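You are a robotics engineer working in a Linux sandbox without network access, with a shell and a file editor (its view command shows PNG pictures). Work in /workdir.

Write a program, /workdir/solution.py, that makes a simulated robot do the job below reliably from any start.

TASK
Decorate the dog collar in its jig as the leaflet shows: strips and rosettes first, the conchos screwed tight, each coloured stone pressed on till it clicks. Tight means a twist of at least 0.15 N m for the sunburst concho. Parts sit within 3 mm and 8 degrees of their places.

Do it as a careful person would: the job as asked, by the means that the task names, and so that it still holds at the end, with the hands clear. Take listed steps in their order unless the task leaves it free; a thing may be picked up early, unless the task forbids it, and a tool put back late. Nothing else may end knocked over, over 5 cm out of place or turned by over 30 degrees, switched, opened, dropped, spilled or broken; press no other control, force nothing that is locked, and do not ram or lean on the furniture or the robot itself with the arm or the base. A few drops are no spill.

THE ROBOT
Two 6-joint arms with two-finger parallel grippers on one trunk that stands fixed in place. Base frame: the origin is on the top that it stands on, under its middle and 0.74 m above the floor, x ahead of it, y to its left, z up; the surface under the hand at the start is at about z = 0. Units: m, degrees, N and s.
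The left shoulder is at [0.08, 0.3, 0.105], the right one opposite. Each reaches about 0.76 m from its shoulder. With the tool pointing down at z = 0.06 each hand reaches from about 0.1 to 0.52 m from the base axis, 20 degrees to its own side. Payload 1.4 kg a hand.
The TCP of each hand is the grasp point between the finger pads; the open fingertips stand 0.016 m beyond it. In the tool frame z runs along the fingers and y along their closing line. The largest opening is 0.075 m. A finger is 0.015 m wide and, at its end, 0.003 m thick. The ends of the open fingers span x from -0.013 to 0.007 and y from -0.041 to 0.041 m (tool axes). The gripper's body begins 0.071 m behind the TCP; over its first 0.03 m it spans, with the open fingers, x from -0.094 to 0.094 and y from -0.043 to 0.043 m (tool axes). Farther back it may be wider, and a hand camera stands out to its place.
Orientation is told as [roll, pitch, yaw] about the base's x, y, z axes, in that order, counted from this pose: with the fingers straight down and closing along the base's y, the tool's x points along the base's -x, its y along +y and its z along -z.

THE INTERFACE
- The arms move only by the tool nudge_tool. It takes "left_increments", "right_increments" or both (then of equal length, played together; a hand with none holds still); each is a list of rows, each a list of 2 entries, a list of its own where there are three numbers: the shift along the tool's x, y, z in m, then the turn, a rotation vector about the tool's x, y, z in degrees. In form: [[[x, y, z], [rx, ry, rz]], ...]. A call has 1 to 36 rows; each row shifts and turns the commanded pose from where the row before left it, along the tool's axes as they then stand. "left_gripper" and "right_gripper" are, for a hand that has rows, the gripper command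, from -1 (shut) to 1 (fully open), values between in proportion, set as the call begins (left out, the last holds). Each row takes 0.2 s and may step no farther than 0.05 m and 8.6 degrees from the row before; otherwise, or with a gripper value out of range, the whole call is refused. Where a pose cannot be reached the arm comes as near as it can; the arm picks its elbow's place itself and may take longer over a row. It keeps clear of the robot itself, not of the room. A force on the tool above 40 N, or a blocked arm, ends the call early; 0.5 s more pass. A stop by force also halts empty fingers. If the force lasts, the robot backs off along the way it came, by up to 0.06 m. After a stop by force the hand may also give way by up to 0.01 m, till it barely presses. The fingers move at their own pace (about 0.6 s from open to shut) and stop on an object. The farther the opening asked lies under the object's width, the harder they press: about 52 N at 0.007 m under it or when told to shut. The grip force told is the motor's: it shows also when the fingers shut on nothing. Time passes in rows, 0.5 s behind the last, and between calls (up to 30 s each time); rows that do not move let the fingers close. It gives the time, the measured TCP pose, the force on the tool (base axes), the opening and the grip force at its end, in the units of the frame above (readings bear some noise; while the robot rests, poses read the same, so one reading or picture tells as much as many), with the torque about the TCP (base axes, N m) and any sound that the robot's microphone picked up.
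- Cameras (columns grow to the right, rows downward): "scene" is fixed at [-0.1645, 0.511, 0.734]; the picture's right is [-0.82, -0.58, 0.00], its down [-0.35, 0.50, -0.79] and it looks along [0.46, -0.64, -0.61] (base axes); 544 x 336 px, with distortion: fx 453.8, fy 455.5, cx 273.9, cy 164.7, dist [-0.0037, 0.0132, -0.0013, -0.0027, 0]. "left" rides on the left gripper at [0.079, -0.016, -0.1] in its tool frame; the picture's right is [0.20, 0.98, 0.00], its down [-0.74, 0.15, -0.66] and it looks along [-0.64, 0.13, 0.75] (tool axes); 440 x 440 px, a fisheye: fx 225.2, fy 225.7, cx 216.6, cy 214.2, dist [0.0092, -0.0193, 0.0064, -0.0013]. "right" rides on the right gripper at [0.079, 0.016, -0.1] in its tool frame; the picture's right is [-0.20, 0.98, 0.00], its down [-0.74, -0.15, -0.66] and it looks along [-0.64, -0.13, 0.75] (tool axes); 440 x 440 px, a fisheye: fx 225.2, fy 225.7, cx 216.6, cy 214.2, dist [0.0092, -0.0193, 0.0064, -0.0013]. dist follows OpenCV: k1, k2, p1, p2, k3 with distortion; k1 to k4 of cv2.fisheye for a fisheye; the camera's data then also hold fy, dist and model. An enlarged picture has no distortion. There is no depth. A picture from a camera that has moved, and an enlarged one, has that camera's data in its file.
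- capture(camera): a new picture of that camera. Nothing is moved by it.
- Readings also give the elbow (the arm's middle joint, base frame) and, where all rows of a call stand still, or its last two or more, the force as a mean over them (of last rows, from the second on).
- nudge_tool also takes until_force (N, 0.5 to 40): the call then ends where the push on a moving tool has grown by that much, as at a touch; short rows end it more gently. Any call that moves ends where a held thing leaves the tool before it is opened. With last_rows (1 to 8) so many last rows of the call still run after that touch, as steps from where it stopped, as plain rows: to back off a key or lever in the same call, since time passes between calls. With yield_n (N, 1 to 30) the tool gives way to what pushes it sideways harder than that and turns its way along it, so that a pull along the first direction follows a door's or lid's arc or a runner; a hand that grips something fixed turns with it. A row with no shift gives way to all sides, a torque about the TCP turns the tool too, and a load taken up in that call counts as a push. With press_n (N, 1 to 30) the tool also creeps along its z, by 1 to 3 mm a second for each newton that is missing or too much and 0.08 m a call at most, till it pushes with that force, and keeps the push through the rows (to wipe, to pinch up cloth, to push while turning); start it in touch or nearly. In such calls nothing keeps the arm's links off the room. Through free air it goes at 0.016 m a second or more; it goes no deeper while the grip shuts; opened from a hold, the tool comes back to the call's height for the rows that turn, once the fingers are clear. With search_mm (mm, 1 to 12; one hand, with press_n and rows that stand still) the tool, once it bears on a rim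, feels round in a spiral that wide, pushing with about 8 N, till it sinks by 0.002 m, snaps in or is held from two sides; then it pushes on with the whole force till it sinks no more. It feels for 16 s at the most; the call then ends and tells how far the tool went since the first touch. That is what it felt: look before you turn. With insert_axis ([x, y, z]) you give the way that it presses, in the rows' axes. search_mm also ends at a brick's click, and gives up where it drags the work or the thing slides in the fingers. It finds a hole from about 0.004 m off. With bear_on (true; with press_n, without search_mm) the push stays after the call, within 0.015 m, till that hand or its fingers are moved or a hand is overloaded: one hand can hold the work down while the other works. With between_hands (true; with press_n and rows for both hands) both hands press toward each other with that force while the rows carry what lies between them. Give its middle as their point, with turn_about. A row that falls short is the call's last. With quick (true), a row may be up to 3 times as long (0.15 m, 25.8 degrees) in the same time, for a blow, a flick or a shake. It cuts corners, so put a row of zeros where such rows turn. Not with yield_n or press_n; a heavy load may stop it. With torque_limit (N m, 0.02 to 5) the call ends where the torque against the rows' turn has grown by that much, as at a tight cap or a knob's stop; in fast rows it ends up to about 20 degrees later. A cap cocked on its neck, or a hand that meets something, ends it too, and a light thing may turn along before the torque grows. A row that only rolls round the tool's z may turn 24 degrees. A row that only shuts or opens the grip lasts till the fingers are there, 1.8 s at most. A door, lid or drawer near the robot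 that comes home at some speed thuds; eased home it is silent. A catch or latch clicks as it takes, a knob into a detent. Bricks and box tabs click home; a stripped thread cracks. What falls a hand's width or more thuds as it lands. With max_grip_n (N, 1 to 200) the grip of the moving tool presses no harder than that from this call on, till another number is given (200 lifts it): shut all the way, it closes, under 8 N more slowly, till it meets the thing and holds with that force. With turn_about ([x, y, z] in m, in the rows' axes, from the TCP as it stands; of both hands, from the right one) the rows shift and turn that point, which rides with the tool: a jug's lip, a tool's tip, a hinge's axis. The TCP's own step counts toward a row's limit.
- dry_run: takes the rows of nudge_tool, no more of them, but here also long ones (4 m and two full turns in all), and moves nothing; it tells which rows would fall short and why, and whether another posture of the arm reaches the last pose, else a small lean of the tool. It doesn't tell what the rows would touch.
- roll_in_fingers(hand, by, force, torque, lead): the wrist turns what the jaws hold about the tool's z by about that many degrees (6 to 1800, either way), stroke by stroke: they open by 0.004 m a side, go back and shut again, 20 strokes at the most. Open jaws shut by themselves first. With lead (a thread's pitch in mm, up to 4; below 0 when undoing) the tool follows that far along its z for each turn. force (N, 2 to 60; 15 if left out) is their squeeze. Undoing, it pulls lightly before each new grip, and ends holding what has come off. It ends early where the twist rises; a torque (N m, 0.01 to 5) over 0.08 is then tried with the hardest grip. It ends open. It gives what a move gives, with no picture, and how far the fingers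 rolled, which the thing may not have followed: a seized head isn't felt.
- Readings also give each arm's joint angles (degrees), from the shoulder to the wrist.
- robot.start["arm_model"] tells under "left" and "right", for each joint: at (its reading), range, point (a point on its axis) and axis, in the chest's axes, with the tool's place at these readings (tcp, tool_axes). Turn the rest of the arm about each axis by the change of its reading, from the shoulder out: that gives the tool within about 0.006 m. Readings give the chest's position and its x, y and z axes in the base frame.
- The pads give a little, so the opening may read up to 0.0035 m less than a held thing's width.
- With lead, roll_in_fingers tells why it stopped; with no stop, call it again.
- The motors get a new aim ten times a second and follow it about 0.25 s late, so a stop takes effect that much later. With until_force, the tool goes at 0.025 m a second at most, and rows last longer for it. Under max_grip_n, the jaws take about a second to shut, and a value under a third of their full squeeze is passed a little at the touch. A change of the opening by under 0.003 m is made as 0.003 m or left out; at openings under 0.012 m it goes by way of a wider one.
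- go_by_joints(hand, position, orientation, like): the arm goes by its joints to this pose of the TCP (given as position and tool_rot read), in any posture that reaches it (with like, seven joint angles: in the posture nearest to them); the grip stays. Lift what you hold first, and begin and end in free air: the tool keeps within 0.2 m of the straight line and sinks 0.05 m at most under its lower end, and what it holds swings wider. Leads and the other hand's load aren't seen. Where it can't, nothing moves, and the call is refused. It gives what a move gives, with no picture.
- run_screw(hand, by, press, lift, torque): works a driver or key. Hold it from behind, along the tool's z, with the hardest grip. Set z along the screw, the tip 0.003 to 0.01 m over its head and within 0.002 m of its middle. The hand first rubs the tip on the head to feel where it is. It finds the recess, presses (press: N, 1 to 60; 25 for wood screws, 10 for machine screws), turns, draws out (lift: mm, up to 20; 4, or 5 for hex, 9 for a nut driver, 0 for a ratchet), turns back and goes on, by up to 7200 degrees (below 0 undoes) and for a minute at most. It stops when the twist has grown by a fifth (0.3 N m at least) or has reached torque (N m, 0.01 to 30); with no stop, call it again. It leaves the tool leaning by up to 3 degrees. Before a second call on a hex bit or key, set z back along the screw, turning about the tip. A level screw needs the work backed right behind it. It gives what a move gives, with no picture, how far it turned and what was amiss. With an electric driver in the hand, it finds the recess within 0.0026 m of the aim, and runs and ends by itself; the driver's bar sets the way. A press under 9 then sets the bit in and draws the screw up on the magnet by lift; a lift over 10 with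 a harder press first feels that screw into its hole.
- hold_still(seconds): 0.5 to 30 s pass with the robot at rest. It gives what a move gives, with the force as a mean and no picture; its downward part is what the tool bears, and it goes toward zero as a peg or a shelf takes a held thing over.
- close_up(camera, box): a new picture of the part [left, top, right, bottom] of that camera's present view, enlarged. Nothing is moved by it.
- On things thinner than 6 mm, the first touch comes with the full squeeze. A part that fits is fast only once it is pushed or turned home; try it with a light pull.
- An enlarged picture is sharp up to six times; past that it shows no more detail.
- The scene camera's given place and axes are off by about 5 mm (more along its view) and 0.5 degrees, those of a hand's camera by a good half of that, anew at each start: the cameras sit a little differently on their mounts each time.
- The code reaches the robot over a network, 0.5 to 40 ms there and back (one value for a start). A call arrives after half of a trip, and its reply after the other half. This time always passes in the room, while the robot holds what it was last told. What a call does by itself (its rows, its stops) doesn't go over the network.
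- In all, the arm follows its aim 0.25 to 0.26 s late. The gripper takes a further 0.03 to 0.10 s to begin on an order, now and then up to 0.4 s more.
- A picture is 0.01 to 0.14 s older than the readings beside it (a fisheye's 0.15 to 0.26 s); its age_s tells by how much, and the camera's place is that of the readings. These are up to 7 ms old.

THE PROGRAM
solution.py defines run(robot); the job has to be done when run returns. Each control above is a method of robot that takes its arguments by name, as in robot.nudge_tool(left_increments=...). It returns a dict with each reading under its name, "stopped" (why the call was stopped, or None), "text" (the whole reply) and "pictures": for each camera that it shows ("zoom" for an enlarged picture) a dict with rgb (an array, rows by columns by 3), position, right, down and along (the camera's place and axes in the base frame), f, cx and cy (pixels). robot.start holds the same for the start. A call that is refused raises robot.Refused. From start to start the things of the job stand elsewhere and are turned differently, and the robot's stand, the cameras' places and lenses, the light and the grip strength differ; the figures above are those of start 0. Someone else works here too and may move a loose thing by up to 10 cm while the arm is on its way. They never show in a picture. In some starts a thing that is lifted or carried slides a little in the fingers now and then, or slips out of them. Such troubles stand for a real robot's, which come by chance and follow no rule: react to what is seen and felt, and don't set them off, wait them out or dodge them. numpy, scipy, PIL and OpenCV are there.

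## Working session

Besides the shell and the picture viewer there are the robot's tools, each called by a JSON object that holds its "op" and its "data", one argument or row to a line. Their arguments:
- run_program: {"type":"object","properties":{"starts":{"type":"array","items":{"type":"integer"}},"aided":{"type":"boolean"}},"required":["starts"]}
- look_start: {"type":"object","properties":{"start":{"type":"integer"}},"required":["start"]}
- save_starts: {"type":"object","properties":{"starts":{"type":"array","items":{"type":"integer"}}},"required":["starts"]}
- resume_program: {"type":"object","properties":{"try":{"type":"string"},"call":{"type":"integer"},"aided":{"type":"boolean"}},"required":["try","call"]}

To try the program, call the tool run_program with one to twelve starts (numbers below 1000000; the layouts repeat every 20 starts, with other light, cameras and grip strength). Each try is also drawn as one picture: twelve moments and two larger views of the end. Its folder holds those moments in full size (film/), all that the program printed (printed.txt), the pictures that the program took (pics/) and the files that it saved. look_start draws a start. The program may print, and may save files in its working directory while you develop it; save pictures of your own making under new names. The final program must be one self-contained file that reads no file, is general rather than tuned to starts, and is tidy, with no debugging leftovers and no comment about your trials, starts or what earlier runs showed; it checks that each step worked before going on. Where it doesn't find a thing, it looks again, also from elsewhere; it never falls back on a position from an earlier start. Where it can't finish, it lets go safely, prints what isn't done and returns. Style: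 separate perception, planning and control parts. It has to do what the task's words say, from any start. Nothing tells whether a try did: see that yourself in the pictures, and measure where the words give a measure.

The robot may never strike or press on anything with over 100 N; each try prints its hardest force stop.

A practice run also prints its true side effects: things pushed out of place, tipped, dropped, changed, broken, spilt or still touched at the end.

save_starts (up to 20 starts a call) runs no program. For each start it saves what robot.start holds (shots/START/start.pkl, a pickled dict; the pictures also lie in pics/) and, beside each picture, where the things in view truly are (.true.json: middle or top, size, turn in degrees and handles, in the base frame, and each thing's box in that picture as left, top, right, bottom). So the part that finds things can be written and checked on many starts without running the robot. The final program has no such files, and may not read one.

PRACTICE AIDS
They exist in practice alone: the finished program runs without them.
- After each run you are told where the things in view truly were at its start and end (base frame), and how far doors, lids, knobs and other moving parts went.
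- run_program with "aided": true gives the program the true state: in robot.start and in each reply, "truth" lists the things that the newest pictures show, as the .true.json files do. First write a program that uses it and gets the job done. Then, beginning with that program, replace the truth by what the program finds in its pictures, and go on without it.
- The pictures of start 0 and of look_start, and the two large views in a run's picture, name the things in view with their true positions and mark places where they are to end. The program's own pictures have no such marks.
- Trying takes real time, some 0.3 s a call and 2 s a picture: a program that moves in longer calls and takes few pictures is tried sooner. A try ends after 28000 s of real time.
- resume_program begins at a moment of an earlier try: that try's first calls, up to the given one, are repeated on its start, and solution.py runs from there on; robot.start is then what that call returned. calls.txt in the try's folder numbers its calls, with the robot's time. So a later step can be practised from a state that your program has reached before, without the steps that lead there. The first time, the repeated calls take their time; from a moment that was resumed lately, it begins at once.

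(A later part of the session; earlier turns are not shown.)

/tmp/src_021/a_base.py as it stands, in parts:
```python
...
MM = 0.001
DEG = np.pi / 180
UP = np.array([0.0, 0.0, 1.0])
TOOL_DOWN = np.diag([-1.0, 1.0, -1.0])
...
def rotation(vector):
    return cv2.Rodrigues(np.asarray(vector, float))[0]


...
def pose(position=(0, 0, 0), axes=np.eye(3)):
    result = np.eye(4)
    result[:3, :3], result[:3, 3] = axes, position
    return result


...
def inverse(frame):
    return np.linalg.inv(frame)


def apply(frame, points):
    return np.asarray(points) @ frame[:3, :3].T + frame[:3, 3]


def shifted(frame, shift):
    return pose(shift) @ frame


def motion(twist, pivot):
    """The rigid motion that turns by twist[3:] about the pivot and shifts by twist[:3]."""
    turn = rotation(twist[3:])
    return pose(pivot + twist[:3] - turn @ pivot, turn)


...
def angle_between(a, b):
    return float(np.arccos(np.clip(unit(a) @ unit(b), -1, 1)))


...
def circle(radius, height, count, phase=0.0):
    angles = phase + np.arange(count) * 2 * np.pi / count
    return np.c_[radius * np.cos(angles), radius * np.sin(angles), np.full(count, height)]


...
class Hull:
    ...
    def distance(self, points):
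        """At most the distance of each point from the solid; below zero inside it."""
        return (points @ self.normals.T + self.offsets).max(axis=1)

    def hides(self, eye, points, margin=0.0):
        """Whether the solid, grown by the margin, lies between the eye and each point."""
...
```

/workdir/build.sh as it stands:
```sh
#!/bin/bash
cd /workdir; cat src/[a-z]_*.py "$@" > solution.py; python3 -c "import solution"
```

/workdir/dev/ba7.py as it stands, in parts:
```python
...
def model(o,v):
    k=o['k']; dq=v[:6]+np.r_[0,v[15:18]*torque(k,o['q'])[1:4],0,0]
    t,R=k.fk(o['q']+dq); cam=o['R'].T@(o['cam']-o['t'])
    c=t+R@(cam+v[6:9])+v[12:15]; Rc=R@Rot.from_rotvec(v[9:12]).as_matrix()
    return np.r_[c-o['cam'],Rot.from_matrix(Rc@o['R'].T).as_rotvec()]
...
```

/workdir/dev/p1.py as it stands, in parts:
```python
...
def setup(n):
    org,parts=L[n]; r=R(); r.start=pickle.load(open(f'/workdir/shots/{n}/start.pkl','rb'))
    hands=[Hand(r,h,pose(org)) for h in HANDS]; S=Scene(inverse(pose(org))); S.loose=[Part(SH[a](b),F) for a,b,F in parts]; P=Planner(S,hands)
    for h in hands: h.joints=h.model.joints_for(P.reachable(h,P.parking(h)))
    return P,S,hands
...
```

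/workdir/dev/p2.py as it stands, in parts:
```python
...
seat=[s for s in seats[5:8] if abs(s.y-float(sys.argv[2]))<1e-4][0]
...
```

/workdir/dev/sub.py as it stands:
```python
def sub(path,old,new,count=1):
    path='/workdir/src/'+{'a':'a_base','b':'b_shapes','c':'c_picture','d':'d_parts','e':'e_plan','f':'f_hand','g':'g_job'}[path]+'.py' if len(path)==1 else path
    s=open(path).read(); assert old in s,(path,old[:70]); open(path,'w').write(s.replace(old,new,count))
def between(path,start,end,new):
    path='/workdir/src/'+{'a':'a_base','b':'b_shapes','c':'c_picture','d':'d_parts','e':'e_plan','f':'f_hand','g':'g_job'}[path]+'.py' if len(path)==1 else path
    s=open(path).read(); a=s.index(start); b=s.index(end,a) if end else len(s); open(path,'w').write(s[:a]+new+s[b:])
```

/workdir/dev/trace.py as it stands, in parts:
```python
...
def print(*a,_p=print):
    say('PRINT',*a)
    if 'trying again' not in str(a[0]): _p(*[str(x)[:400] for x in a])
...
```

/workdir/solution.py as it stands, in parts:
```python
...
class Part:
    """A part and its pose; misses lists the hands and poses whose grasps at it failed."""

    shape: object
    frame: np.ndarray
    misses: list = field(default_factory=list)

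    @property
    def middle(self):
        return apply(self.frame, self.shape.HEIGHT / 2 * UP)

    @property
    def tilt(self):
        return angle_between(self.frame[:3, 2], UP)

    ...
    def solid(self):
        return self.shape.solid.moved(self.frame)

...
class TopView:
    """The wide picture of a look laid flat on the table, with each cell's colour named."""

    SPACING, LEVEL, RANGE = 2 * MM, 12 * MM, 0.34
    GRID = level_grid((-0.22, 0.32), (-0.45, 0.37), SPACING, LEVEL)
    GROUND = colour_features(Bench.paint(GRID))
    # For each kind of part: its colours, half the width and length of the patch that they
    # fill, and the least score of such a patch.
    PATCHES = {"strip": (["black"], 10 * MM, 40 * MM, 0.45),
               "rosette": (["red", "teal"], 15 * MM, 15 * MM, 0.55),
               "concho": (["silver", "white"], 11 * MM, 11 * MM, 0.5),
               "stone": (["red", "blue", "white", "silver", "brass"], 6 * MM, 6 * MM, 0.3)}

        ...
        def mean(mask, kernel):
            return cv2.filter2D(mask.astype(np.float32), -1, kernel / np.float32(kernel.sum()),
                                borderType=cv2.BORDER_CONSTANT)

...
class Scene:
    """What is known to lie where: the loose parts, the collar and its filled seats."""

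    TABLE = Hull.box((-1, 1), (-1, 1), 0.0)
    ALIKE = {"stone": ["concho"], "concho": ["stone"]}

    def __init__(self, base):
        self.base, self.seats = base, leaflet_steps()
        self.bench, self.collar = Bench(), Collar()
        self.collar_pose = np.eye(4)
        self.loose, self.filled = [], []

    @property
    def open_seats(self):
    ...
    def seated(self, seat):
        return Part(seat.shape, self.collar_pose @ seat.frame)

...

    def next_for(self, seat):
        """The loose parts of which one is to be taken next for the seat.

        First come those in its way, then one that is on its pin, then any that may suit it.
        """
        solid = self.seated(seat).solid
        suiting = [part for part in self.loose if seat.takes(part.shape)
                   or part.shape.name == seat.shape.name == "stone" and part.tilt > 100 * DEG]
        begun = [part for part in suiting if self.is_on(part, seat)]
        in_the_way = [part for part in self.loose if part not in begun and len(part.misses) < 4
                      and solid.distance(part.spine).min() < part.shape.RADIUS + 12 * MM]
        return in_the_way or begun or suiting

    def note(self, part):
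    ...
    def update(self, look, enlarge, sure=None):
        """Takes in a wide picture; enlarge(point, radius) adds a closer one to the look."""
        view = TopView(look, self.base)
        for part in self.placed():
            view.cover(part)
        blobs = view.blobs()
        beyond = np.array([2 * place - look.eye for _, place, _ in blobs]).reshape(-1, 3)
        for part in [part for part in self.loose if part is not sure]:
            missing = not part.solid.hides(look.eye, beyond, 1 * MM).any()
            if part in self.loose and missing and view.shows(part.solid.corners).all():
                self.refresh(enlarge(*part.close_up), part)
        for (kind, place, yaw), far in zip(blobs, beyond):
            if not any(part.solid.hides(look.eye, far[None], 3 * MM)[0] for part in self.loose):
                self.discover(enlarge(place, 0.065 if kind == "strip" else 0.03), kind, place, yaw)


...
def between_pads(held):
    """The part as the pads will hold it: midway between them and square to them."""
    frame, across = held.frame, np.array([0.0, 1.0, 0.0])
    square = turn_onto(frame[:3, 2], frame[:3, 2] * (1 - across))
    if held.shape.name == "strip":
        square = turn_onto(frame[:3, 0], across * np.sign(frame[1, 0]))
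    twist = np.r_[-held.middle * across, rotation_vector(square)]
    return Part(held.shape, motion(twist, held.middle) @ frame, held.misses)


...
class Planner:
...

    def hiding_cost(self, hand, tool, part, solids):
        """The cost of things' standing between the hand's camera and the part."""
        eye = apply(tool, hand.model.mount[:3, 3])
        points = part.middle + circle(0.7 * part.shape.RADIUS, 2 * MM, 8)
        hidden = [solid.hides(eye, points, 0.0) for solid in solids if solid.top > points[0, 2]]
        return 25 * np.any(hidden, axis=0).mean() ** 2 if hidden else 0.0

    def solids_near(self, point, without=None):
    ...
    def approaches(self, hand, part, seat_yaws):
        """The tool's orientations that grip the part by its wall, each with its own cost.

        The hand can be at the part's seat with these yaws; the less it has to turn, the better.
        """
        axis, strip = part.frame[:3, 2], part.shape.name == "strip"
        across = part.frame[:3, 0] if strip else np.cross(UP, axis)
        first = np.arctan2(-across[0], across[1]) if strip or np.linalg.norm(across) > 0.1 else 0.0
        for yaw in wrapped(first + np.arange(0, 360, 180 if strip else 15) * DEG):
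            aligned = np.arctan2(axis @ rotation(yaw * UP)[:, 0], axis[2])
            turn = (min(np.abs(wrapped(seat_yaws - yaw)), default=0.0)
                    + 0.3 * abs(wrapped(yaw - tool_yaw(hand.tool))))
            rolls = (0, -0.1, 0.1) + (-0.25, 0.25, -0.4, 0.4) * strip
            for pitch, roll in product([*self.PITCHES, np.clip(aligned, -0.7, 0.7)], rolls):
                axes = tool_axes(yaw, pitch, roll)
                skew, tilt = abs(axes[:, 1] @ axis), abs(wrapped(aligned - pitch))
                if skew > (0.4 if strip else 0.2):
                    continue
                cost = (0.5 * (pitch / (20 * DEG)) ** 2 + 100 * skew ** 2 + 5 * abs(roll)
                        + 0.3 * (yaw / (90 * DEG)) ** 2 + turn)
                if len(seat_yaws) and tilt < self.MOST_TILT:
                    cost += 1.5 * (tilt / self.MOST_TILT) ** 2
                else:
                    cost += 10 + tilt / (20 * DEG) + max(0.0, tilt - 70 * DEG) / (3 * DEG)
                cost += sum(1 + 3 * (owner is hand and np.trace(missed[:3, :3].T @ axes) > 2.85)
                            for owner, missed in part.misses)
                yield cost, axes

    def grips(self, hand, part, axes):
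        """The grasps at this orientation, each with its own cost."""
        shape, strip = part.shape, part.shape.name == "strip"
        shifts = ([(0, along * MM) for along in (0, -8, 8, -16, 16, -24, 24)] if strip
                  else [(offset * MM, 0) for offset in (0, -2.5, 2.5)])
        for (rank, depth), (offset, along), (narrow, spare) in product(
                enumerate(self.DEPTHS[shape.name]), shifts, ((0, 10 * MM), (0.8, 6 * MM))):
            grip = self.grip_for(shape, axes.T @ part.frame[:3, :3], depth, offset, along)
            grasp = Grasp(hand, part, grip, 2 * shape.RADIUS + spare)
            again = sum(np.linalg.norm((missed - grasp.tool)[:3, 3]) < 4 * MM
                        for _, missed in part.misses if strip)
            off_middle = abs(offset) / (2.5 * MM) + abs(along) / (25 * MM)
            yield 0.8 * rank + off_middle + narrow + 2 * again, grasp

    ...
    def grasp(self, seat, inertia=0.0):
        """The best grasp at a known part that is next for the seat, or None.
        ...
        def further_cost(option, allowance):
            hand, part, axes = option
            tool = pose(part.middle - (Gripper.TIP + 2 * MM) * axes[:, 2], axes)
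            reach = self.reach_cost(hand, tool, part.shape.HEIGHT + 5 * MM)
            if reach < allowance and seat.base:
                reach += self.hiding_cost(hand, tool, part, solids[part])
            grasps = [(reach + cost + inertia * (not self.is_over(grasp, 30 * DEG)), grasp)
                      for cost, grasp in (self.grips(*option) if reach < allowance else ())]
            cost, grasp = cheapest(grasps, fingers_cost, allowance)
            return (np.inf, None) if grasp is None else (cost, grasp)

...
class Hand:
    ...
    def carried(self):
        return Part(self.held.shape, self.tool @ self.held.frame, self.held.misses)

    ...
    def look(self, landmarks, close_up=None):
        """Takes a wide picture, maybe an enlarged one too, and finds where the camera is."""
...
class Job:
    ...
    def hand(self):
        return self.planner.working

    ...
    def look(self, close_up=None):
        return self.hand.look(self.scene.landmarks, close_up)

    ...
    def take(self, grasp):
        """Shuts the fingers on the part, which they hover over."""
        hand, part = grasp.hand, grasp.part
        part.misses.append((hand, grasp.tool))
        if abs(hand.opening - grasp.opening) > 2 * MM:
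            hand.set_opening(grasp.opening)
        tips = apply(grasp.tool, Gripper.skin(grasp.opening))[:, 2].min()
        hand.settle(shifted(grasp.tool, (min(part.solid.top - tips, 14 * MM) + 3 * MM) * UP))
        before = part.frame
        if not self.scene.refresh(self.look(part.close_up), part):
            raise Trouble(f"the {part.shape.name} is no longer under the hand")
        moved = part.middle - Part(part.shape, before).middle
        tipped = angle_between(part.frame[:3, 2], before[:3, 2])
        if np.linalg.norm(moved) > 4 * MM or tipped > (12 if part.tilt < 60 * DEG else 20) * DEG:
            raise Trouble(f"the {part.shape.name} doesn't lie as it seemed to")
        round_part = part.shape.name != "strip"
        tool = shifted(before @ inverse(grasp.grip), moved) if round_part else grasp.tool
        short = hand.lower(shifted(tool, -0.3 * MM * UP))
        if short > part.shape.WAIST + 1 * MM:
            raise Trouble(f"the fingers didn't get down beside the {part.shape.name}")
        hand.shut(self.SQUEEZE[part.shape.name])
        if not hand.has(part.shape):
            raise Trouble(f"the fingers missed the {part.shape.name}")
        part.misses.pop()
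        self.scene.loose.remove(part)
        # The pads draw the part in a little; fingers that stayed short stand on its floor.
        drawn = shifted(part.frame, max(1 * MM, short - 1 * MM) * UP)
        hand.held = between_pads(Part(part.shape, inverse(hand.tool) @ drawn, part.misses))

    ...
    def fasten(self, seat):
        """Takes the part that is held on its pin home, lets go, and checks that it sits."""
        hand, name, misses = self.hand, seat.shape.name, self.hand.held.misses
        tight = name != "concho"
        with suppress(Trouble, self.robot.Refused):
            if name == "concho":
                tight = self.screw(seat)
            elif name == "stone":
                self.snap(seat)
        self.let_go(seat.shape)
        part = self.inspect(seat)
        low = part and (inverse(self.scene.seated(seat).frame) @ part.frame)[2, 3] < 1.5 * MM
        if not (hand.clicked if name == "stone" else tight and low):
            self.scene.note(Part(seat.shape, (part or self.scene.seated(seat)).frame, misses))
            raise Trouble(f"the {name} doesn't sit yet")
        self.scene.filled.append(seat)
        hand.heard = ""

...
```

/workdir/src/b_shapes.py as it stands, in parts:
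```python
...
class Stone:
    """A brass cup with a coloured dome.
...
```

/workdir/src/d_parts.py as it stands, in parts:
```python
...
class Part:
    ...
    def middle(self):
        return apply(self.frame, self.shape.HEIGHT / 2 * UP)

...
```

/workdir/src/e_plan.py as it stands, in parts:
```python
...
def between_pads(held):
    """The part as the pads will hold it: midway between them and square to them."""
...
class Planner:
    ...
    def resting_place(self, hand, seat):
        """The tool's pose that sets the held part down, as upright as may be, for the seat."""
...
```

```bash
cd /workdir && cp -r src dev/old/src_032 && cp solution.py dev/old/solution_032.py && cd dev && python3 - <<'EOF'
from sub import *
# failed grasps are remembered by place, so that they outlast a part's being lost from sight
sub('d','''    """A part and its pose; misses lists the hands and poses whose grasps at it failed."""

    shape: object
    frame: np.ndarray
    misses: list = field(default_factory=list)
''','''    """A part and its pose."""

    shape: object
    frame: np.ndarray
''')
sub('d','''    """What is known to lie where: the loose parts, the collar and its filled seats."""
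''','''    """What is known to lie where: the loose parts, the collar and its filled seats.

    missed lists the grasps that failed, each as the part as it seemed, the hand and its pose.
    """
''')
sub('d','''        self.loose, self.filled = [], []
''','''        self.loose, self.filled, self.missed = [], [], []
''')
sub('d','''    def next_for(self, seat):''','''    def misses(self, part):
        """The hands and poses whose grasps failed at such a part about where it lies."""
        return [(hand, tool) for other, hand, tool in self.missed
                if other.shape.name == part.shape.name
                and np.linalg.norm(other.middle - part.middle) < 0.025]

    def next_for(self, seat):''')
sub('d','''        in_the_way = [part for part in self.loose if part not in begun and len(part.misses) < 4
                      and solid.distance(part.spine).min() < part.shape.RADIUS + 12 * MM]
''','''        in_the_way = [part for part in self.loose
                      if part not in begun and len(self.misses(part)) < 4
                      and solid.distance(part.spine).min() < part.shape.RADIUS + 12 * MM]
''')
sub('d','''        view = TopView(look, self.base)
''','''        if look.eye[2] < TopView.LOWEST_EYE:
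            return
        view = TopView(look, self.base)
''')
sub('d','''    SPACING, LEVEL, RANGE = 2 * MM, 12 * MM, 0.34
''','''    SPACING, LEVEL, RANGE, LOWEST_EYE = 2 * MM, 12 * MM, 0.34, 0.09
''')
sub('e','motion(twist, held.middle) @ frame, held.misses)','motion(twist, held.middle) @ frame)')
sub('e','''        first = np.arctan2(-across[0], across[1]) if strip''','''        misses = self.scene.misses(part)
        first = np.arctan2(-across[0], across[1]) if strip''')
sub('e','for owner, missed in part.misses)','for owner, missed in misses)')
sub('e','''        shape, strip = part.shape, part.shape.name == "strip"
        shifts =''','''        shape, strip = part.shape, part.shape.name == "strip"
        misses = self.scene.misses(part) if strip else []
        shifts =''')
sub('e','''            again = sum(np.linalg.norm((missed - grasp.tool)[:3, 3]) < 4 * MM
                        for _, missed in part.misses if strip)
''','''            again = sum(np.linalg.norm((tool - grasp.tool)[:3, 3]) < 4 * MM for _, tool in misses)
''')
sub('e','''    def hiding_cost(self, hand, tool, part, solids):
        """The cost of things' standing between the hand's camera and the part."""
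        eye = apply(tool, hand.model.mount[:3, 3])
        points = part.middle + circle(0.7 * part.shape.RADIUS, 2 * MM, 8)
        hidden = [solid.hides(eye, points, 0.0) for solid in solids if solid.top > points[0, 2]]
        return 25 * np.any(hidden, axis=0).mean() ** 2 if hidden else 0.0
''','''    def sight_cost(self, hand, tool, part, solids):
        """The cost of the camera's seeing the part from too low, or behind other things."""
        eye = apply(tool, hand.model.mount[:3, 3])
        low = max(0.0, angle_between(eye - part.middle, UP) - 68 * DEG) / (4 * DEG)
        points = part.middle + circle(0.7 * part.shape.RADIUS, 2 * MM, 8)
        hidden = [solid.hides(eye, points, 0.0) for solid in solids if solid.top > points[0, 2]]
        return low ** 2 + (25 * np.any(hidden, axis=0).mean() ** 2 if hidden else 0.0)
''')
sub('e','self.hiding_cost(','self.sight_cost(')
sub('f','self.tool @ self.held.frame, self.held.misses)','self.tool @ self.held.frame)')
sub('g','''        part.misses.append((hand, grasp.tool))
''','''        self.scene.missed.append((Part(part.shape, part.frame), hand, grasp.tool))
''')
sub('g','part.misses.pop()','self.scene.missed.pop()')
sub('g','inverse(hand.tool) @ drawn, part.misses))','inverse(hand.tool) @ drawn))')
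sub('g','hand, name, misses = self.hand, seat.shape.name, self.hand.held.misses','hand, name = self.hand, seat.shape.name')
sub('g','(part or self.scene.seated(seat)).frame, misses))','(part or self.scene.seated(seat)).frame))')
EOF
cd .. && grep -n "field" src/*.py; grep -n "def angle_between" -A4 src/a_base.py; grep -n "ORG" dev/common.py | head -3; sed -n 1,30p dev/p2.py
```

```text
src/a_base.py:9:from dataclasses import dataclass, field
src/c_picture.py:76:    blockers: list = field(default_factory=list)
src/c_picture.py:77:    up: np.ndarray = field(default_factory=UP.copy)
81:def angle_between(a, b):
82-    return float(np.arccos(np.clip(unit(a) @ unit(b), -1, 1)))
83-
84-
85-def turn_onto(a, b):
104:ORG={0:(.19,-.10),1:(.24,.05),2:(.24,-.05),3:(.19,-.15),4:(.24,-.05),5:(.19,-.20),6:(.24,.05),7:(.19,0),8:(.19,-.10),9:(.24,-.15),10:(.19,-.10),11:(.19,0),12:(.24,0),13:(.19,0),14:(.24,-.05),15:(.24,.05),16:(.24,-.15),17:(.24,.05),18:(.24,0),19:(.24,-.15)}
105:def origin(run): return np.r_[ORG[int(run.split('start')[-1])%20],0]
from p1 import *
P,S,hands=setup(int(sys.argv[1])); seats=S.seats; S.filled=seats[:5]+[s for s in seats[5:8] if s.y>float(sys.argv[2])+1e-4]; S.loose=[]
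seat=[s for s in seats[5:8] if abs(s.y-float(sys.argv[2]))<1e-4][0]
for h in hands:
    g=P.usual_grip(seat.shape); level=P.holding(g,seat,0,seat.height); solids=P.solids_near(level[:3,3]); print(h.name,P.span(h,level[:3,3]),P.sweep(h,g,seat) and np.array(P.sweep(h,g,seat))/DEG,P.handicap(h,seat))
    for ty in range(-180,180,15):
        T=P.holding(g,seat,ty*DEG-tool_yaw(level),seat.height+MM); q=h.model.joints_for(T)
        if q is None or h.chain.margin(q)<0: continue
        print(ty,(q/DEG).round().astype(int),'m %.0f crowd %.1f reach %.1f touch %.1f'%(h.chain.margin(q)/DEG,P.crowding(h,q),P.reach_cost(h,T,0.01),P.touch_cost(T,(0.032,),solids)))
```

```bash
cd /workdir/dev && cat p1.py | head -30; cat > p3.py <<'EOF'
from p1 import *
P,S,hands=setup(6); seats=S.seats
seat=[s for s in seats if s.shape.name=='stone' and abs(s.y+0.096)<1e-4][0]
S.filled=seats[:seats.index(seat)]
def _d(T): return '%s %s'%((T[:3,3]/MM).round(),np.round(Rotation.from_matrix(T[:3,:3]@TOOL_DOWN).as_euler('ZYX',degrees=True)).astype(int))
for (x,y,z,tilt) in eval(sys.argv[1]):
    sh=Stone('white'); R=rotation([0,tilt*DEG,0]); p=Part(sh,pose([x,y,0],R)); p=Part(sh,shifted(p.frame,(z-p.solid.corners[:,2].min())*UP)); p=Part(sh,shifted(p.frame,np.r_[np.array([x,y])-p.middle[:2],0]))
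    S.loose=[p]; S.missed=[]
    for k in range(int(sys.argv[2])):
        t=time.time(); g=P.grasp(seat); c=P.last_cost; dt=time.time()-t
        h=g.hand; h.held=between_pads(Part(sh,g.grip)); S.loose=[]
        T=P.resting_place(h,seat); S.loose=[p]
        eye=apply(g.tool,h.model.mount[:3,3])
        print((x,y,tilt),h.name,_d(g.tool),'cost %.1f %.0fs elev %.0f'%(c,dt,90-angle_between(eye-p.middle,UP)/DEG),'->',T is not None and (_d(T),round(Part(sh,T@h.held.frame).tilt/DEG)),flush=True)
        h.held=None; S.missed.append((p,h,g.tool))
EOF
(python3 p3.py "[(0.088,0.017,0.008,180)]" 3 & python3 p3.py "[(0.044,0.029,0.0,180)]" 1 & python3 p3.py "[(0.044,0.029,0.0,165),(0.044,0.029,0.0,-165)]" 1 &  python3 p3.py "[(0.088,0.017,0.008,90),(0.088,0.017,0.008,-90)]" 2 & wait); nproc
```

```text
exec(open('/workdir/dev/common.py').read())
L=pickle.load(open('/workdir/dev/layouts.pkl','rb')); SH={'stone':Stone,'concho':Concho,'rosette':Rosette,'strip':Strip}
class R: pass
def setup(n):
    org,parts=L[n]; r=R(); r.start=pickle.load(open(f'/workdir/shots/{n}/start.pkl','rb'))
    hands=[Hand(r,h,pose(org)) for h in HANDS]; S=Scene(inverse(pose(org))); S.loose=[Part(SH[a](b),F) for a,b,F in parts]; P=Planner(S,hands)
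    for h in hands: h.joints=h.model.joints_for(P.reachable(h,P.parking(h)))
    return P,S,hands
def desc(T): 
    e=Rotation.from_matrix(T[:3,:3]@TOOL_DOWN).as_euler('ZYX',degrees=True); return '%d/%d/%d'%tuple(np.round(e))
if __name__=='__main__':
  for n in map(int,sys.argv[1:]):
    P,S,hands=setup(n); line=[]; T0=time.time(); relays=0
    for seat in leaflet_steps():
        for k in range(5):
            t=time.time(); g=P.grasp(seat); t=time.time()-t
            if not g: line.append(f'NO {seat}'); break
            h=g.hand; c=P.last_cost; S.loose.remove(g.part); h.held=between_pads(Part(g.part.shape,g.grip)); park=h.joints
            rt=P.route(h,shifted(g.tool,0.025*UP)); h.joints=h.model.joints_for(shifted(g.tool,0.01*UP))
            y=P.seating(h,seat) if g.part.shape.colour==seat.shape.colour or g.part.tilt<1.7 else None
            s=f'{seat.shape.name[:3]}{seat.y*1000:+.0f} {h.name[0]} ({g.part.middle[0]*1000:.0f},{g.part.middle[1]*1000:.0f},t{g.part.tilt/DEG:.0f}) {desc(g.tool)} c{c:.1f} t{t:.1f}'
            if y is not None:
                T=P.holding(h.held.frame,seat,y,seat.entry+0.015); r2=P.route(h,T)
                sw=P.sweep(h,P.usual_grip(seat.shape),seat) if seat.shape.name=='concho' else None
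                if c>4 or not rt or not r2 or (sw and sw[0]-sw[1]<2.8) or t>3: line.append(s+f' ->{desc(T)} r{rt and len(rt)},{r2 and len(r2)}'+(f' sw{(sw[0]-sw[1])/DEG:.0f}' if sw else ''))
                S.filled.append(seat); h.held=None; h.joints=park; break
            t=time.time(); T=P.resting_place(h,seat); t=time.time()-t; relays+=1
            if T is None: line.append(s+' NOPLACE'); break
            p=Part(h.held.shape,T@h.held.frame)
            if not(c<14.5 and g.part.tilt<0.2 and P.last_cost<3 and t<3): line.append(s+f' down ({p.middle[0]*1000:.0f},{p.middle[1]*1000:.0f},t{p.tilt/DEG:.0f}) {desc(T)} c{P.last_cost:.1f} t{t:.1f}')
(0.088, 0.017, 90) left [91. 19. 30.] [ 0 20 -6] cost 15.7 1s elev 75 -> ('[ 68. 264.  18.] [  0 -44   0]', 26)
(0.088, 0.017, 90) left [91. 19. 30.] [ 0 20 -6] cost 19.7 2s elev 75 -> ('[ 68. 264.  18.] [  0 -44   0]', 26)
(0.088, 0.017, 180) left [95. 24. 28.] [45 40  0] cost 43.5 5s elev 81 -> ('[ 67. 264.  19.] [  0 -44   0]', 96)
(0.044, 0.029, 165) left [51. 31. 22.] [ 0 28 -6] cost 42.2 16s elev 84 -> ('[ 67. 264.  19.] [  0 -44   0]', 93)
(0.088, 0.017, -90) left [85. 17. 30.] [  0 -20   0] cost 14.9 1s elev 36 -> ('[ 84. 275.  19.] [67 40  0]', 30)
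(0.088, 0.017, 180) left [79. 17. 29.] [  0 -35   0] cost 45.7 7s elev 22 -> ('[ 89. 149.  28.] [45 40  0]', 105)
(0.088, 0.017, -90) right [85. 17. 30.] [  0 -20   0] cost 17.9 1s elev 36 -> ('[  84. -315.   19.] [-67  40   0]', 30)
(0.088, 0.017, 180) left [80. 21. 29.] [-30 -35   0] cost 46.9 10s elev 22 -> ('[ 89. 149.  28.] [45 40  0]', 105)
(0.044, 0.029, -165) left [41. 29. 24.] [  0 -12   0] cost 49.9 70s elev 44 -> ('[ 89. 149.  29.] [45 40  0]', 113)
(0.044, 0.029, 180) left [51. 29. 22.] [ 0 28  0] cost 47.9 97s elev 81 -> ('[ 67. 264.  20.] [  0 -44   0]', 108)
2
```

```bash
cd /workdir && ./build.sh && N=40 python3 dev/smoke.py 0; awk 'length>100' solution.py | head; ./build.sh dev/trace.py
```

```text
smoke ok
```

{"op": "run_program", "data": {
  "starts": [206,226,246,266,210,212,213,214,215,219]
}}

```text
start 206: the program ran to its end; ended at 2183 s after 847 calls; force stops 0; side effects: none; picture: runs/033_start206/film.png
truly, at the start (base frame, m): leather overlay strip middle [0.375, 0.209, 0.018], turned -86.0 degrees; leather overlay strip middle [0.357, -0.07, 0.01], turned -99.0 degrees; leather rosette middle [0.325, 0.125, 0.018], turned -90.0 degrees; leather rosette middle [0.325, -0.165, 0.018], turned -90.0 degrees; leather rosette middle [0.325, 0.245, 0.018], turned -90.0 degrees; sunburst concho middle [0.431, 0.223, 0.005], turned -69.0 degrees; sunburst concho middle [0.292, -0.091, 0.01], turned 27.0 degrees; sunburst concho middle [0.359, -0.235, 0.005], turned -131.0 degrees; stone stud middle [0.433, -0.09, 0.006], turned 35.0 degrees; stone stud middle [0.395, 0.038, 0.014], turned -136.0 degrees; stone stud middle [0.284, 0.079, 0.006], turned -84.0 degrees; stone stud middle [0.408, -0.281, 0.006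], turned -11.0 degrees; stone stud middle [0.376, 0.096, 0.014], turned -102.0 degrees; stone stud middle [0.452, -0.026, 0.006], turned 7.0 degrees; knurled pommel nut middle [0.365, 0.455, 0.011], turned 90.0 degrees; leather handle ring middle [0.29, 0.475, 0.007], turned -90.0 degrees
truly, at the end (base frame, m): leather overlay strip middle [0.239, 0.178, 0.015], turned -90.0 degrees; leather overlay strip middle [0.239, -0.078, 0.015], turned -90.0 degrees; leather rosette middle [0.24, -0.004, 0.015], turned -135.0 degrees; leather rosette middle [0.239, 0.05, 0.015], turned -90.0 degrees; leather rosette middle [0.239, 0.104, 0.015], turned -90.0 degrees; sunburst concho middle [0.239, 0.104, 0.022], turned -17.0 degrees; sunburst concho middle [0.239, -0.004, 0.022], turned 170.0 degrees; sunburst concho middle [0.239, 0.05, 0.022], turned 32.0 degrees; stone stud middle [0.239, -0.11, 0.023], turned 36.0 degrees; stone stud middle [0.239, -0.078, 0.023], turned -136.0 degrees; stone stud middle [0.239, -0.046, 0.023], turned 0.0 degrees; stone stud middle [0.239, 0.146, 0.023], turned -40.0 degrees; stone stud middle [0.239, 0.178, 0.023], turned -100.0 degrees; stone stud middle [0.239, 0.21, 0.023], turned 6.0 degrees; leather handle ring middle [0.29, 0.475, 0.007], turned -90.0 degrees; leather handle ring middle [0.22, 0.485, 0.007], turned -90.0 degrees
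The collar is decorated.
calls 847 sim 2183.1 real 2367

start 226: the program ran to its end; ended at 2262 s after 878 calls; force stops 0; side effects: none; picture: runs/033_start226/film.png
truly, at the start (base frame, m): leather overlay strip middle [0.375, 0.209, 0.018], turned -86.0 degrees; leather overlay strip middle [0.357, -0.07, 0.01], turned -99.0 degrees; leather rosette middle [0.325, 0.125, 0.018], turned -90.0 degrees; leather rosette middle [0.325, -0.165, 0.018], turned -90.0 degrees; leather rosette middle [0.325, 0.245, 0.018], turned -90.0 degrees; sunburst concho middle [0.431, 0.223, 0.005], turned -69.0 degrees; sunburst concho middle [0.292, -0.091, 0.01], turned 27.0 degrees; sunburst concho middle [0.359, -0.235, 0.005], turned -131.0 degrees; stone stud middle [0.433, -0.09, 0.006], turned 35.0 degrees; stone stud middle [0.395, 0.038, 0.014], turned -136.0 degrees; stone stud middle [0.284, 0.079, 0.006], turned -84.0 degrees; stone stud middle [0.408, -0.281, 0.006], turned -11.0 degrees; stone stud middle [0.376, 0.096, 0.014], turned -102.0 degrees; stone stud middle [0.452, -0.026, 0.006], turned 7.0 degrees; knurled pommel nut middle [0.365, 0.455, 0.011], turned 90.0 degrees; leather handle ring middle [0.29, 0.475, 0.007], turned -90.0 degrees
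truly, at the end (base frame, m): leather overlay strip middle [0.239, 0.179, 0.015], turned -90.0 degrees; leather overlay strip middle [0.239, -0.076, 0.015], turned -90.0 degrees; leather rosette middle [0.239, 0.105, 0.015], turned -68.0 degrees; leather rosette middle [0.239, 0.051, 0.015], turned -90.0 degrees; leather rosette middle [0.24, -0.003, 0.015], turned -137.0 degrees; sunburst concho middle [0.239, 0.105, 0.022], turned -12.0 degrees; sunburst concho middle [0.239, -0.003, 0.022], turned -137.0 degrees; sunburst concho middle [0.239, 0.051, 0.022], turned 28.0 degrees; stone stud middle [0.239, -0.109, 0.023], turned 36.0 degrees; stone stud middle [0.239, -0.077, 0.023], turned -136.0 degrees; stone stud middle [0.239, -0.044, 0.023], turned -62.0 degrees; stone stud middle [0.239, 0.147, 0.023], turned -40.0 degrees; stone stud middle [0.239, 0.179, 0.023], turned -101.0 degrees; stone stud middle [0.239, 0.211, 0.023], turned 6.0 degrees; leather handle ring middle [0.29, 0.475, 0.007], turned -90.0 degrees; leather handle ring middle [0.22, 0.485, 0.007], turned -90.0 degrees
The collar is decorated.
calls 878 sim 2262.1 real 2441

start 246: the program ran to its end; ended at 2180 s after 844 calls; force stops 0; side effects: none; picture: runs/033_start246/film.png
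truly, at the start (base frame, m): leather overlay strip middle [0.375, 0.209, 0.018], turned -86.0 degrees; leather overlay strip middle [0.357, -0.07, 0.01], turned -99.0 degrees; leather rosette middle [0.325, 0.125, 0.018], turned -90.0 degrees; leather rosette middle [0.325, -0.165, 0.018], turned -90.0 degrees; leather rosette middle [0.325, 0.245, 0.018], turned -90.0 degrees; sunburst concho middle [0.431, 0.223, 0.005], turned -69.0 degrees; sunburst concho middle [0.292, -0.091, 0.01], turned 27.0 degrees; sunburst concho middle [0.359, -0.235, 0.005], turned -131.0 degrees; stone stud middle [0.433, -0.09, 0.006], turned 35.0 degrees; stone stud middle [0.395, 0.038, 0.014], turned -136.0 degrees; stone stud middle [0.284, 0.079, 0.006], turned -84.0 degrees; stone stud middle [0.408, -0.281, 0.006], turned -11.0 degrees; stone stud middle [0.376, 0.096, 0.014], turned -102.0 degrees; stone stud middle [0.452, -0.026, 0.006], turned 7.0 degrees; knurled pommel nut middle [0.365, 0.455, 0.011], turned 90.0 degrees; leather handle ring middle [0.29, 0.475, 0.007], turned -90.0 degrees
truly, at the end (base frame, m): leather overlay strip middle [0.239, 0.178, 0.015], turned -90.0 degrees; leather overlay strip middle [0.239, -0.078, 0.015], turned -90.0 degrees; leather rosette middle [0.239, 0.104, 0.015], turned -113.0 degrees; leather rosette middle [0.239, 0.05, 0.015], turned -112.0 degrees; leather rosette middle [0.24, -0.005, 0.015], turned -134.0 degrees; sunburst concho middle [0.239, 0.104, 0.022], turned -13.0 degrees; sunburst concho middle [0.24, -0.004, 0.022], turned 177.0 degrees; sunburst concho middle [0.24, 0.05, 0.022], turned 29.0 degrees; stone stud middle [0.24, -0.11, 0.023], turned 36.0 degrees; stone stud middle [0.24, -0.078, 0.023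], turned -135.0 degrees; stone stud middle [0.24, -0.046, 0.023], turned -132.0 degrees; stone stud middle [0.239, 0.146, 0.023], turned -40.0 degrees; stone stud middle [0.239, 0.178, 0.023], turned -101.0 degrees; stone stud middle [0.239, 0.21, 0.023], turned 0.0 degrees; leather handle ring middle [0.29, 0.475, 0.007], turned -90.0 degrees; leather handle ring middle [0.22, 0.485, 0.007], turned -90.0 degrees
The collar is decorated.
calls 844 sim 2179.5 real 2466

start 266: the program ran to its end; ended at 2248 s after 861 calls; force stops 0; side effects: none; picture: runs/033_start266/film.png
truly, at the start (base frame, m): leather overlay strip middle [0.375, 0.209, 0.018], turned -86.0 degrees; leather overlay strip middle [0.357, -0.07, 0.01], turned -99.0 degrees; leather rosette middle [0.325, 0.125, 0.018], turned -90.0 degrees; leather rosette middle [0.325, -0.165, 0.018], turned -90.0 degrees; leather rosette middle [0.325, 0.245, 0.018], turned -90.0 degrees; sunburst concho middle [0.431, 0.223, 0.005], turned -69.0 degrees; sunburst concho middle [0.292, -0.091, 0.01], turned 27.0 degrees; sunburst concho middle [0.359, -0.235, 0.005], turned -131.0 degrees; stone stud middle [0.433, -0.09, 0.006], turned 35.0 degrees; stone stud middle [0.395, 0.038, 0.014], turned -136.0 degrees; stone stud middle [0.284, 0.079, 0.006], turned -84.0 degrees; stone stud middle [0.408, -0.281, 0.006], turned -11.0 degrees; stone stud middle [0.376, 0.096, 0.014], turned -102.0 degrees; stone stud middle [0.452, -0.026, 0.006], turned 7.0 degrees; knurled pommel nut middle [0.365, 0.455, 0.011], turned 90.0 degrees; leather handle ring middle [0.29, 0.475, 0.007], turned -90.0 degrees
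truly, at the end (base frame, m): leather overlay strip middle [0.239, 0.178, 0.015], turned -90.0 degrees; leather overlay strip middle [0.239, -0.079, 0.015], turned -90.0 degrees; leather rosette middle [0.239, 0.104, 0.015], turned -46.0 degrees; leather rosette middle [0.239, 0.049, 0.015], turned -90.0 degrees; leather rosette middle [0.239, -0.005, 0.015], turned -136.0 degrees; sunburst concho middle [0.239, 0.103, 0.022], turned -17.0 degrees; sunburst concho middle [0.239, -0.005, 0.022], turned -178.0 degrees; sunburst concho middle [0.239, 0.049, 0.022], turned 28.0 degrees; stone stud middle [0.239, -0.111, 0.023], turned 36.0 degrees; stone stud middle [0.239, -0.079, 0.023], turned -137.0 degrees; stone stud middle [0.239, -0.047, 0.023], turned -109.0 degrees; stone stud middle [0.239, 0.145, 0.023], turned -37.0 degrees; stone stud middle [0.239, 0.177, 0.023], turned -101.0 degrees; stone stud middle [0.239, 0.209, 0.023], turned 6.0 degrees; leather handle ring middle [0.29, 0.475, 0.007], turned -90.0 degrees; leather handle ring middle [0.22, 0.485, 0.007], turned -90.0 degrees
The collar is decorated.
calls 861 sim 2247.8 real 2487

start 210: the program ran to its end; ended at 1869 s after 763 calls; force stops 0; side effects: none; picture: runs/033_start210/film.png
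truly, at the start (base frame, m): leather overlay strip middle [0.336, 0.057, 0.018], turned -86.0 degrees; leather overlay strip middle [0.328, -0.201, 0.01], turned -91.0 degrees; leather rosette middle [0.275, -0.025, 0.018], turned -90.0 degrees; leather rosette middle [0.275, -0.315, 0.018], turned -90.0 degrees; leather rosette middle [0.275, 0.095, 0.018], turned -90.0 degrees; sunburst concho middle [0.261, -0.099, 0.013], turned 128.0 degrees; sunburst concho middle [0.276, -0.23, 0.013], turned -105.0 degrees; stone stud middle [0.377, 0.046, 0.006], turned 93.0 degrees; stone stud middle [0.301, 0.205, 0.006], turned -89.0 degrees; stone stud middle [0.124, -0.036, 0.006], turned -65.0 degrees; stone stud middle [0.408, -0.116, 0.006], turned -77.0 degrees; stone stud middle [0.412, -0.308, 0.006], turned -39.0 degrees; stone stud middle [0.397, -0.031, 0.006], turned 61.0 degrees; knurled pommel nut middle [0.315, 0.305, 0.011], turned 90.0 degrees; steel butt ring middle [0.32, 0.38, 0.005], turned -90.0 degrees; leather handle ring middle [0.24, 0.325, 0.007], turned -90.0 degrees
truly, at the end (base frame, m): leather overlay strip middle [0.19, 0.027, 0.015], turned -90.0 degrees; leather overlay strip middle [0.191, -0.229, 0.015], turned -90.0 degrees; leather rosette middle [0.19, -0.047, 0.015], turned -90.0 degrees; leather rosette middle [0.19, -0.101, 0.015], turned -113.0 degrees; leather rosette middle [0.19, -0.155, 0.015], turned -90.0 degrees; sunburst concho middle [0.19, -0.047, 0.022], turned -60.0 degrees; sunburst concho middle [0.19, -0.101, 0.022], turned 60.0 degrees; sunburst concho middle [0.19, -0.155, 0.022], turned 170.0 degrees; stone stud middle [0.19, 0.059, 0.023], turned 93.0 degrees; stone stud middle [0.19, 0.027, 0.023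], turned -89.0 degrees; stone stud middle [0.19, -0.005, 0.023], turned -64.0 degrees; stone stud middle [0.19, -0.197, 0.023], turned -77.0 degrees; stone stud middle [0.19, -0.229, 0.023], turned -41.0 degrees; stone stud middle [0.19, -0.261, 0.023], turned 61.0 degrees; knurled pommel nut middle [0.315, 0.305, 0.011], turned 90.0 degrees; dog collar middle [0.19, -0.113, 0.015], turned -90.0 degrees
The collar is decorated.
calls 763 sim 1869.1 real 2089

start 212: the program ran to its end; ended at 1792 s after 751 calls; force stops 0; side effects: none; picture: runs/033_start212/film.png
truly, at the start (base frame, m): leather overlay strip middle [0.381, 0.141, 0.017], turned -93.0 degrees; leather overlay strip middle [0.38, -0.13, 0.015], turned -93.0 degrees; leather rosette middle [0.325, 0.075, 0.018], turned -90.0 degrees; leather rosette middle [0.325, -0.215, 0.018], turned -90.0 degrees; leather rosette middle [0.325, 0.195, 0.018], turned -90.0 degrees; sunburst concho middle [0.306, 0.275, 0.005], turned -4.0 degrees; sunburst concho middle [0.337, -0.025, 0.013], turned -113.0 degrees; sunburst concho middle [0.324, -0.107, 0.013], turned -84.0 degrees; stone stud middle [0.438, 0.072, 0.006], turned 9.0 degrees; stone stud middle [0.371, 0.306, 0.006], turned -36.0 degrees; stone stud middle [0.31, -0.351, 0.006], turned 124.0 degrees; stone stud middle [0.439, -0.119, 0.006], turned 81.0 degrees; stone stud middle [0.43, -0.015, 0.006], turned 49.0 degrees; stone stud middle [0.188, -0.322, 0.006], turned -121.0 degrees; knurled pommel nut middle [0.365, 0.405, 0.011], turned 90.0 degrees; leather handle ring middle [0.29, 0.425, 0.007], turned -90.0 degrees
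truly, at the end (base frame, m): leather overlay strip middle [0.239, 0.128, 0.015], turned -90.0 degrees; leather overlay strip middle [0.239, -0.128, 0.015], turned -90.0 degrees; leather rosette middle [0.24, 0.054, 0.015], turned -45.0 degrees; leather rosette middle [0.24, 0.0, 0.015], turned -90.0 degrees; leather rosette middle [0.24, -0.054, 0.015], turned -138.0 degrees; sunburst concho middle [0.239, -0.001, 0.022], turned 33.0 degrees; sunburst concho middle [0.239, -0.055, 0.022], turned 54.0 degrees; sunburst concho middle [0.239, 0.053, 0.022], turned 77.0 degrees; stone stud middle [0.24, 0.159, 0.023], turned 10.0 degrees; stone stud middle [0.24, 0.127, 0.023], turned -37.0 degrees; stone stud middle [0.24, 0.095, 0.023], turned 125.0 degrees; stone stud middle [0.239, -0.097, 0.023], turned 78.0 degrees; stone stud middle [0.239, -0.129, 0.023], turned 48.0 degrees; stone stud middle [0.239, -0.161, 0.023], turned -119.0 degrees; leather handle ring middle [0.29, 0.425, 0.007], turned -90.0 degrees; leather handle ring middle [0.22, 0.435, 0.007], turned -90.0 degrees
The collar is decorated.
calls 751 sim 1791.9 real 2035

start 213: the program ran to its end; ended at 1859 s after 765 calls; force stops 0; side effects: none; picture: runs/033_start213/film.png
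truly, at the start (base frame, m): leather overlay strip middle [0.339, 0.157, 0.018], turned -93.0 degrees; leather overlay strip middle [0.339, -0.187, 0.018], turned -84.0 degrees; leather rosette middle [0.275, 0.075, 0.018], turned -90.0 degrees; leather rosette middle [0.275, -0.215, 0.018], turned -90.0 degrees; leather rosette middle [0.275, 0.195, 0.018], turned -90.0 degrees; sunburst concho middle [0.326, 0.304, 0.005], turned -75.0 degrees; sunburst concho middle [0.398, -0.156, 0.005], turned -14.0 degrees; sunburst concho middle [0.247, -0.044, 0.012], turned -47.0 degrees; stone stud middle [0.391, 0.166, 0.006], turned 57.0 degrees; stone stud middle [0.268, 0.289, 0.006], turned 144.0 degrees; stone stud middle [0.409, 0.042, 0.006], turned -10.0 degrees; stone stud middle [0.238, 0.143, 0.006], turned 21.0 degrees; stone stud middle [0.4, -0.27, 0.006], turned 126.0 degrees; stone stud middle [0.303, -0.092, 0.014], turned -70.0 degrees; knurled pommel nut middle [0.315, 0.405, 0.011], turned 90.0 degrees; steel butt ring middle [0.32, 0.48, 0.005], turned -90.0 degrees
truly, at the end (base frame, m): leather overlay strip middle [0.189, 0.127, 0.015], turned -90.0 degrees; leather overlay strip middle [0.189, -0.129, 0.015], turned -91.0 degrees; leather rosette middle [0.189, 0.053, 0.015], turned -46.0 degrees; leather rosette middle [0.189, -0.001, 0.015], turned -90.0 degrees; leather rosette middle [0.19, -0.055, 0.015], turned -46.0 degrees; sunburst concho middle [0.189, 0.053, 0.022], turned -52.0 degrees; sunburst concho middle [0.189, -0.001, 0.022], turned 151.0 degrees; sunburst concho middle [0.189, -0.055, 0.022], turned 113.0 degrees; stone stud middle [0.189, -0.097, 0.023], turned -14.0 degrees; stone stud middle [0.189, 0.095, 0.023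], turned 20.0 degrees; stone stud middle [0.189, -0.129, 0.023], turned 126.0 degrees; stone stud middle [0.189, -0.161, 0.023], turned -71.0 degrees; leather handle ring middle [0.24, 0.425, 0.007], turned -90.0 degrees; knurled pommel nut middle [0.315, 0.405, 0.011], turned 90.0 degrees; steel butt ring middle [0.32, 0.48, 0.005], turned -90.0 degrees; dog collar middle [0.189, -0.013, 0.015], turned -90.0 degrees
The collar is decorated.
calls 765 sim 1858.5 real 2121

start 214: the program ran to its end; ended at 1132 s after 382 calls; force stops 0; side effects: none; picture: runs/033_start214/film.png
truly, at the start (base frame, m): leather overlay strip middle [0.385, 0.115, 0.018], turned -90.0 degrees; leather overlay strip middle [0.349, -0.149, 0.01], turned -84.0 degrees; leather rosette middle [0.325, 0.025, 0.018], turned -90.0 degrees; leather rosette middle [0.325, -0.265, 0.018], turned -90.0 degrees; leather rosette middle [0.325, 0.145, 0.018], turned -90.0 degrees; sunburst concho middle [0.334, -0.318, 0.009], turned -118.0 degrees; sunburst concho middle [0.436, -0.208, 0.005], turned 48.0 degrees; stone stud middle [0.405, -0.389, 0.006], turned -86.0 degrees; stone stud middle [0.286, -0.185, 0.006], turned -161.0 degrees; stone stud middle [0.447, -0.117, 0.006], turned -177.0 degrees; stone stud middle [0.442, -0.013, 0.006], turned 130.0 degrees; stone stud middle [0.462, 0.08, 0.006], turned -101.0 degrees; stone stud middle [0.405, 0.193, 0.01], turned 123.0 degrees; knurled pommel nut middle [0.365, 0.355, 0.011], turned 90.0 degrees; leather handle ring middle [0.29, 0.375, 0.007], turned -90.0 degrees; steel butt ring middle [0.37, 0.43, 0.005], turned -90.0 degrees
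truly, at the end (base frame, m): leather overlay strip middle [0.24, 0.078, 0.015], turned -90.0 degrees; leather overlay strip middle [0.244, -0.176, 0.027], turned -90.0 degrees; leather rosette middle [0.325, 0.025, 0.018], turned -90.0 degrees; leather rosette middle [0.325, -0.265, 0.018], turned -90.0 degrees; leather rosette middle [0.325, 0.145, 0.018], turned -90.0 degrees; sunburst concho middle [0.19, 0.256, 0.005], turned -98.0 degrees; sunburst concho middle [0.334, -0.318, 0.009], turned -118.0 degrees; sunburst concho middle [0.436, -0.208, 0.005], turned 48.0 degrees; stone stud middle [0.405, -0.389, 0.006], turned -86.0 degrees; stone stud middle [0.286, -0.185, 0.006], turned -161.0 degrees; stone stud middle [0.447, -0.117, 0.006], turned -177.0 degrees; stone stud middle [0.442, -0.013, 0.006], turned 130.0 degrees; stone stud middle [0.462, 0.08, 0.006], turned -101.0 degrees; stone stud middle [0.405, 0.193, 0.01], turned 123.0 degrees; leather handle ring middle [0.29, 0.375, 0.007], turned -90.0 degrees; leather handle ring middle [0.22, 0.385, 0.007], turned -90.0 degrees
Giving up: no black strip was found within reach.
Not done: the black strip -128 mm from the middle; the teal rosette +54 mm from the middle; the red rosette +0 mm from the middle; the teal rosette -54 mm from the middle; the silver concho +54 mm from the middle; the silver concho +0 mm from the middle; the silver concho -54 mm from the middle; the blue stone +160 mm from the middle; the red stone +128 mm from the middle; the white stone +96 mm f
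calls 382 sim 1131.6 real 1267

start 215: the program ran to its end; ended at 1950 s after 784 calls; force stops 0; side effects: none; picture: runs/033_start215/film.png
truly, at the start (base frame, m): leather overlay strip middle [0.375, 0.214, 0.018], turned -91.0 degrees; leather overlay strip middle [0.381, -0.129, 0.018], turned -90.0 degrees; leather rosette middle [0.325, 0.125, 0.018], turned -90.0 degrees; leather rosette middle [0.325, -0.165, 0.018], turned -90.0 degrees; leather rosette middle [0.325, 0.245, 0.018], turned -90.0 degrees; sunburst concho middle [0.28, 0.351, 0.005], turned 31.0 degrees; sunburst concho middle [0.314, -0.058, 0.013], turned -127.0 degrees; sunburst concho middle [0.163, -0.213, 0.005], turned 45.0 degrees; stone stud middle [0.404, -0.026, 0.014], turned -50.0 degrees; stone stud middle [0.461, -0.094, 0.006], turned 18.0 degrees; stone stud middle [0.369, -0.213, 0.01], turned -149.0 degrees; stone stud middle [0.459, -0.026, 0.006], turned -59.0 degrees; stone stud middle [0.465, 0.075, 0.006], turned 99.0 degrees; stone stud middle [0.458, -0.188, 0.006], turned 5.0 degrees; knurled pommel nut middle [0.365, 0.455, 0.011], turned 90.0 degrees; leather handle ring middle [0.29, 0.475, 0.007], turned -90.0 degrees
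truly, at the end (base frame, m): leather overlay strip middle [0.239, 0.177, 0.015], turned -90.0 degrees; leather overlay strip middle [0.239, -0.079, 0.015], turned -90.0 degrees; leather rosette middle [0.239, 0.103, 0.015], turned -91.0 degrees; leather rosette middle [0.239, 0.049, 0.015], turned -90.0 degrees; leather rosette middle [0.239, -0.005, 0.015], turned -135.0 degrees; sunburst concho middle [0.239, 0.103, 0.022], turned 126.0 degrees; sunburst concho middle [0.239, 0.049, 0.022], turned 28.0 degrees; sunburst concho middle [0.239, -0.005, 0.022], turned 103.0 degrees; stone stud middle [0.239, 0.209, 0.023], turned -52.0 degrees; stone stud middle [0.239, -0.079, 0.023], turned 34.0 degrees; stone stud middle [0.239, 0.145, 0.023], turned -95.0 degrees; stone stud middle [0.239, -0.047, 0.023], turned -45.0 degrees; stone stud middle [0.239, 0.177, 0.023], turned 97.0 degrees; stone stud middle [0.239, -0.111, 0.023], turned 19.0 degrees; leather handle ring middle [0.29, 0.475, 0.007], turned -90.0 degrees; dog collar middle [0.239, 0.037, 0.015], turned -90.0 degrees
The collar is decorated.
calls 784 sim 1949.8 real 2168

start 219: the program ran to its end; ended at 2042 s after 818 calls; force stops 0; side effects: none; picture: runs/033_start219/film.png
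truly, at the start (base frame, m): leather overlay strip middle [0.385, 0.015, 0.018], turned -90.0 degrees; leather overlay strip middle [0.375, -0.28, 0.015], turned -94.0 degrees; leather rosette middle [0.325, -0.075, 0.018], turned -90.0 degrees; leather rosette middle [0.325, -0.365, 0.018], turned -90.0 degrees; leather rosette middle [0.325, 0.045, 0.018], turned -90.0 degrees; sunburst concho middle [0.296, 0.159, 0.005], turned 105.0 degrees; sunburst concho middle [0.457, -0.33, 0.005], turned 109.0 degrees; sunburst concho middle [0.301, -0.187, 0.013], turned -120.0 degrees; stone stud middle [0.494, -0.407, 0.006], turned 44.0 degrees; stone stud middle [0.431, -0.126, 0.006], turned 59.0 degrees; stone stud middle [0.328, -0.446, 0.006], turned 23.0 degrees; stone stud middle [0.466, -0.176, 0.006], turned -98.0 degrees; stone stud middle [0.409, 0.109, 0.006], turned 106.0 degrees; stone stud middle [0.46, -0.074, 0.006], turned -168.0 degrees; knurled pommel nut middle [0.365, 0.255, 0.011], turned 90.0 degrees; steel butt ring middle [0.37, 0.33, 0.005], turned -90.0 degrees
truly, at the end (base frame, m): leather overlay strip middle [0.239, -0.279, 0.015], turned -91.0 degrees; leather overlay strip middle [0.24, -0.023, 0.015], turned -90.0 degrees; leather rosette middle [0.239, -0.097, 0.015], turned -155.0 degrees; leather rosette middle [0.239, -0.151, 0.015], turned -62.0 degrees; leather rosette middle [0.239, -0.205, 0.015], turned -66.0 degrees; sunburst concho middle [0.239, -0.205, 0.022], turned -78.0 degrees; sunburst concho middle [0.239, -0.151, 0.022], turned 179.0 degrees; sunburst concho middle [0.239, -0.097, 0.022], turned 32.0 degrees; stone stud middle [0.239, -0.311, 0.023], turned 46.0 degrees; stone stud middle [0.239, -0.279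, 0.023], turned 61.0 degrees; stone stud middle [0.239, -0.055, 0.023], turned 22.0 degrees; stone stud middle [0.239, -0.247, 0.023], turned -104.0 degrees; stone stud middle [0.239, -0.023, 0.023], turned 103.0 degrees; stone stud middle [0.239, 0.009, 0.023], turned -166.0 degrees; tapered brass ferrule middle [0.225, 0.355, 0.008], turned -90.0 degrees; leather handle ring middle [0.3, 0.345, 0.007], turned -90.0 degrees
The collar is decorated.
calls 818 sim 2042.0 real 2273
```

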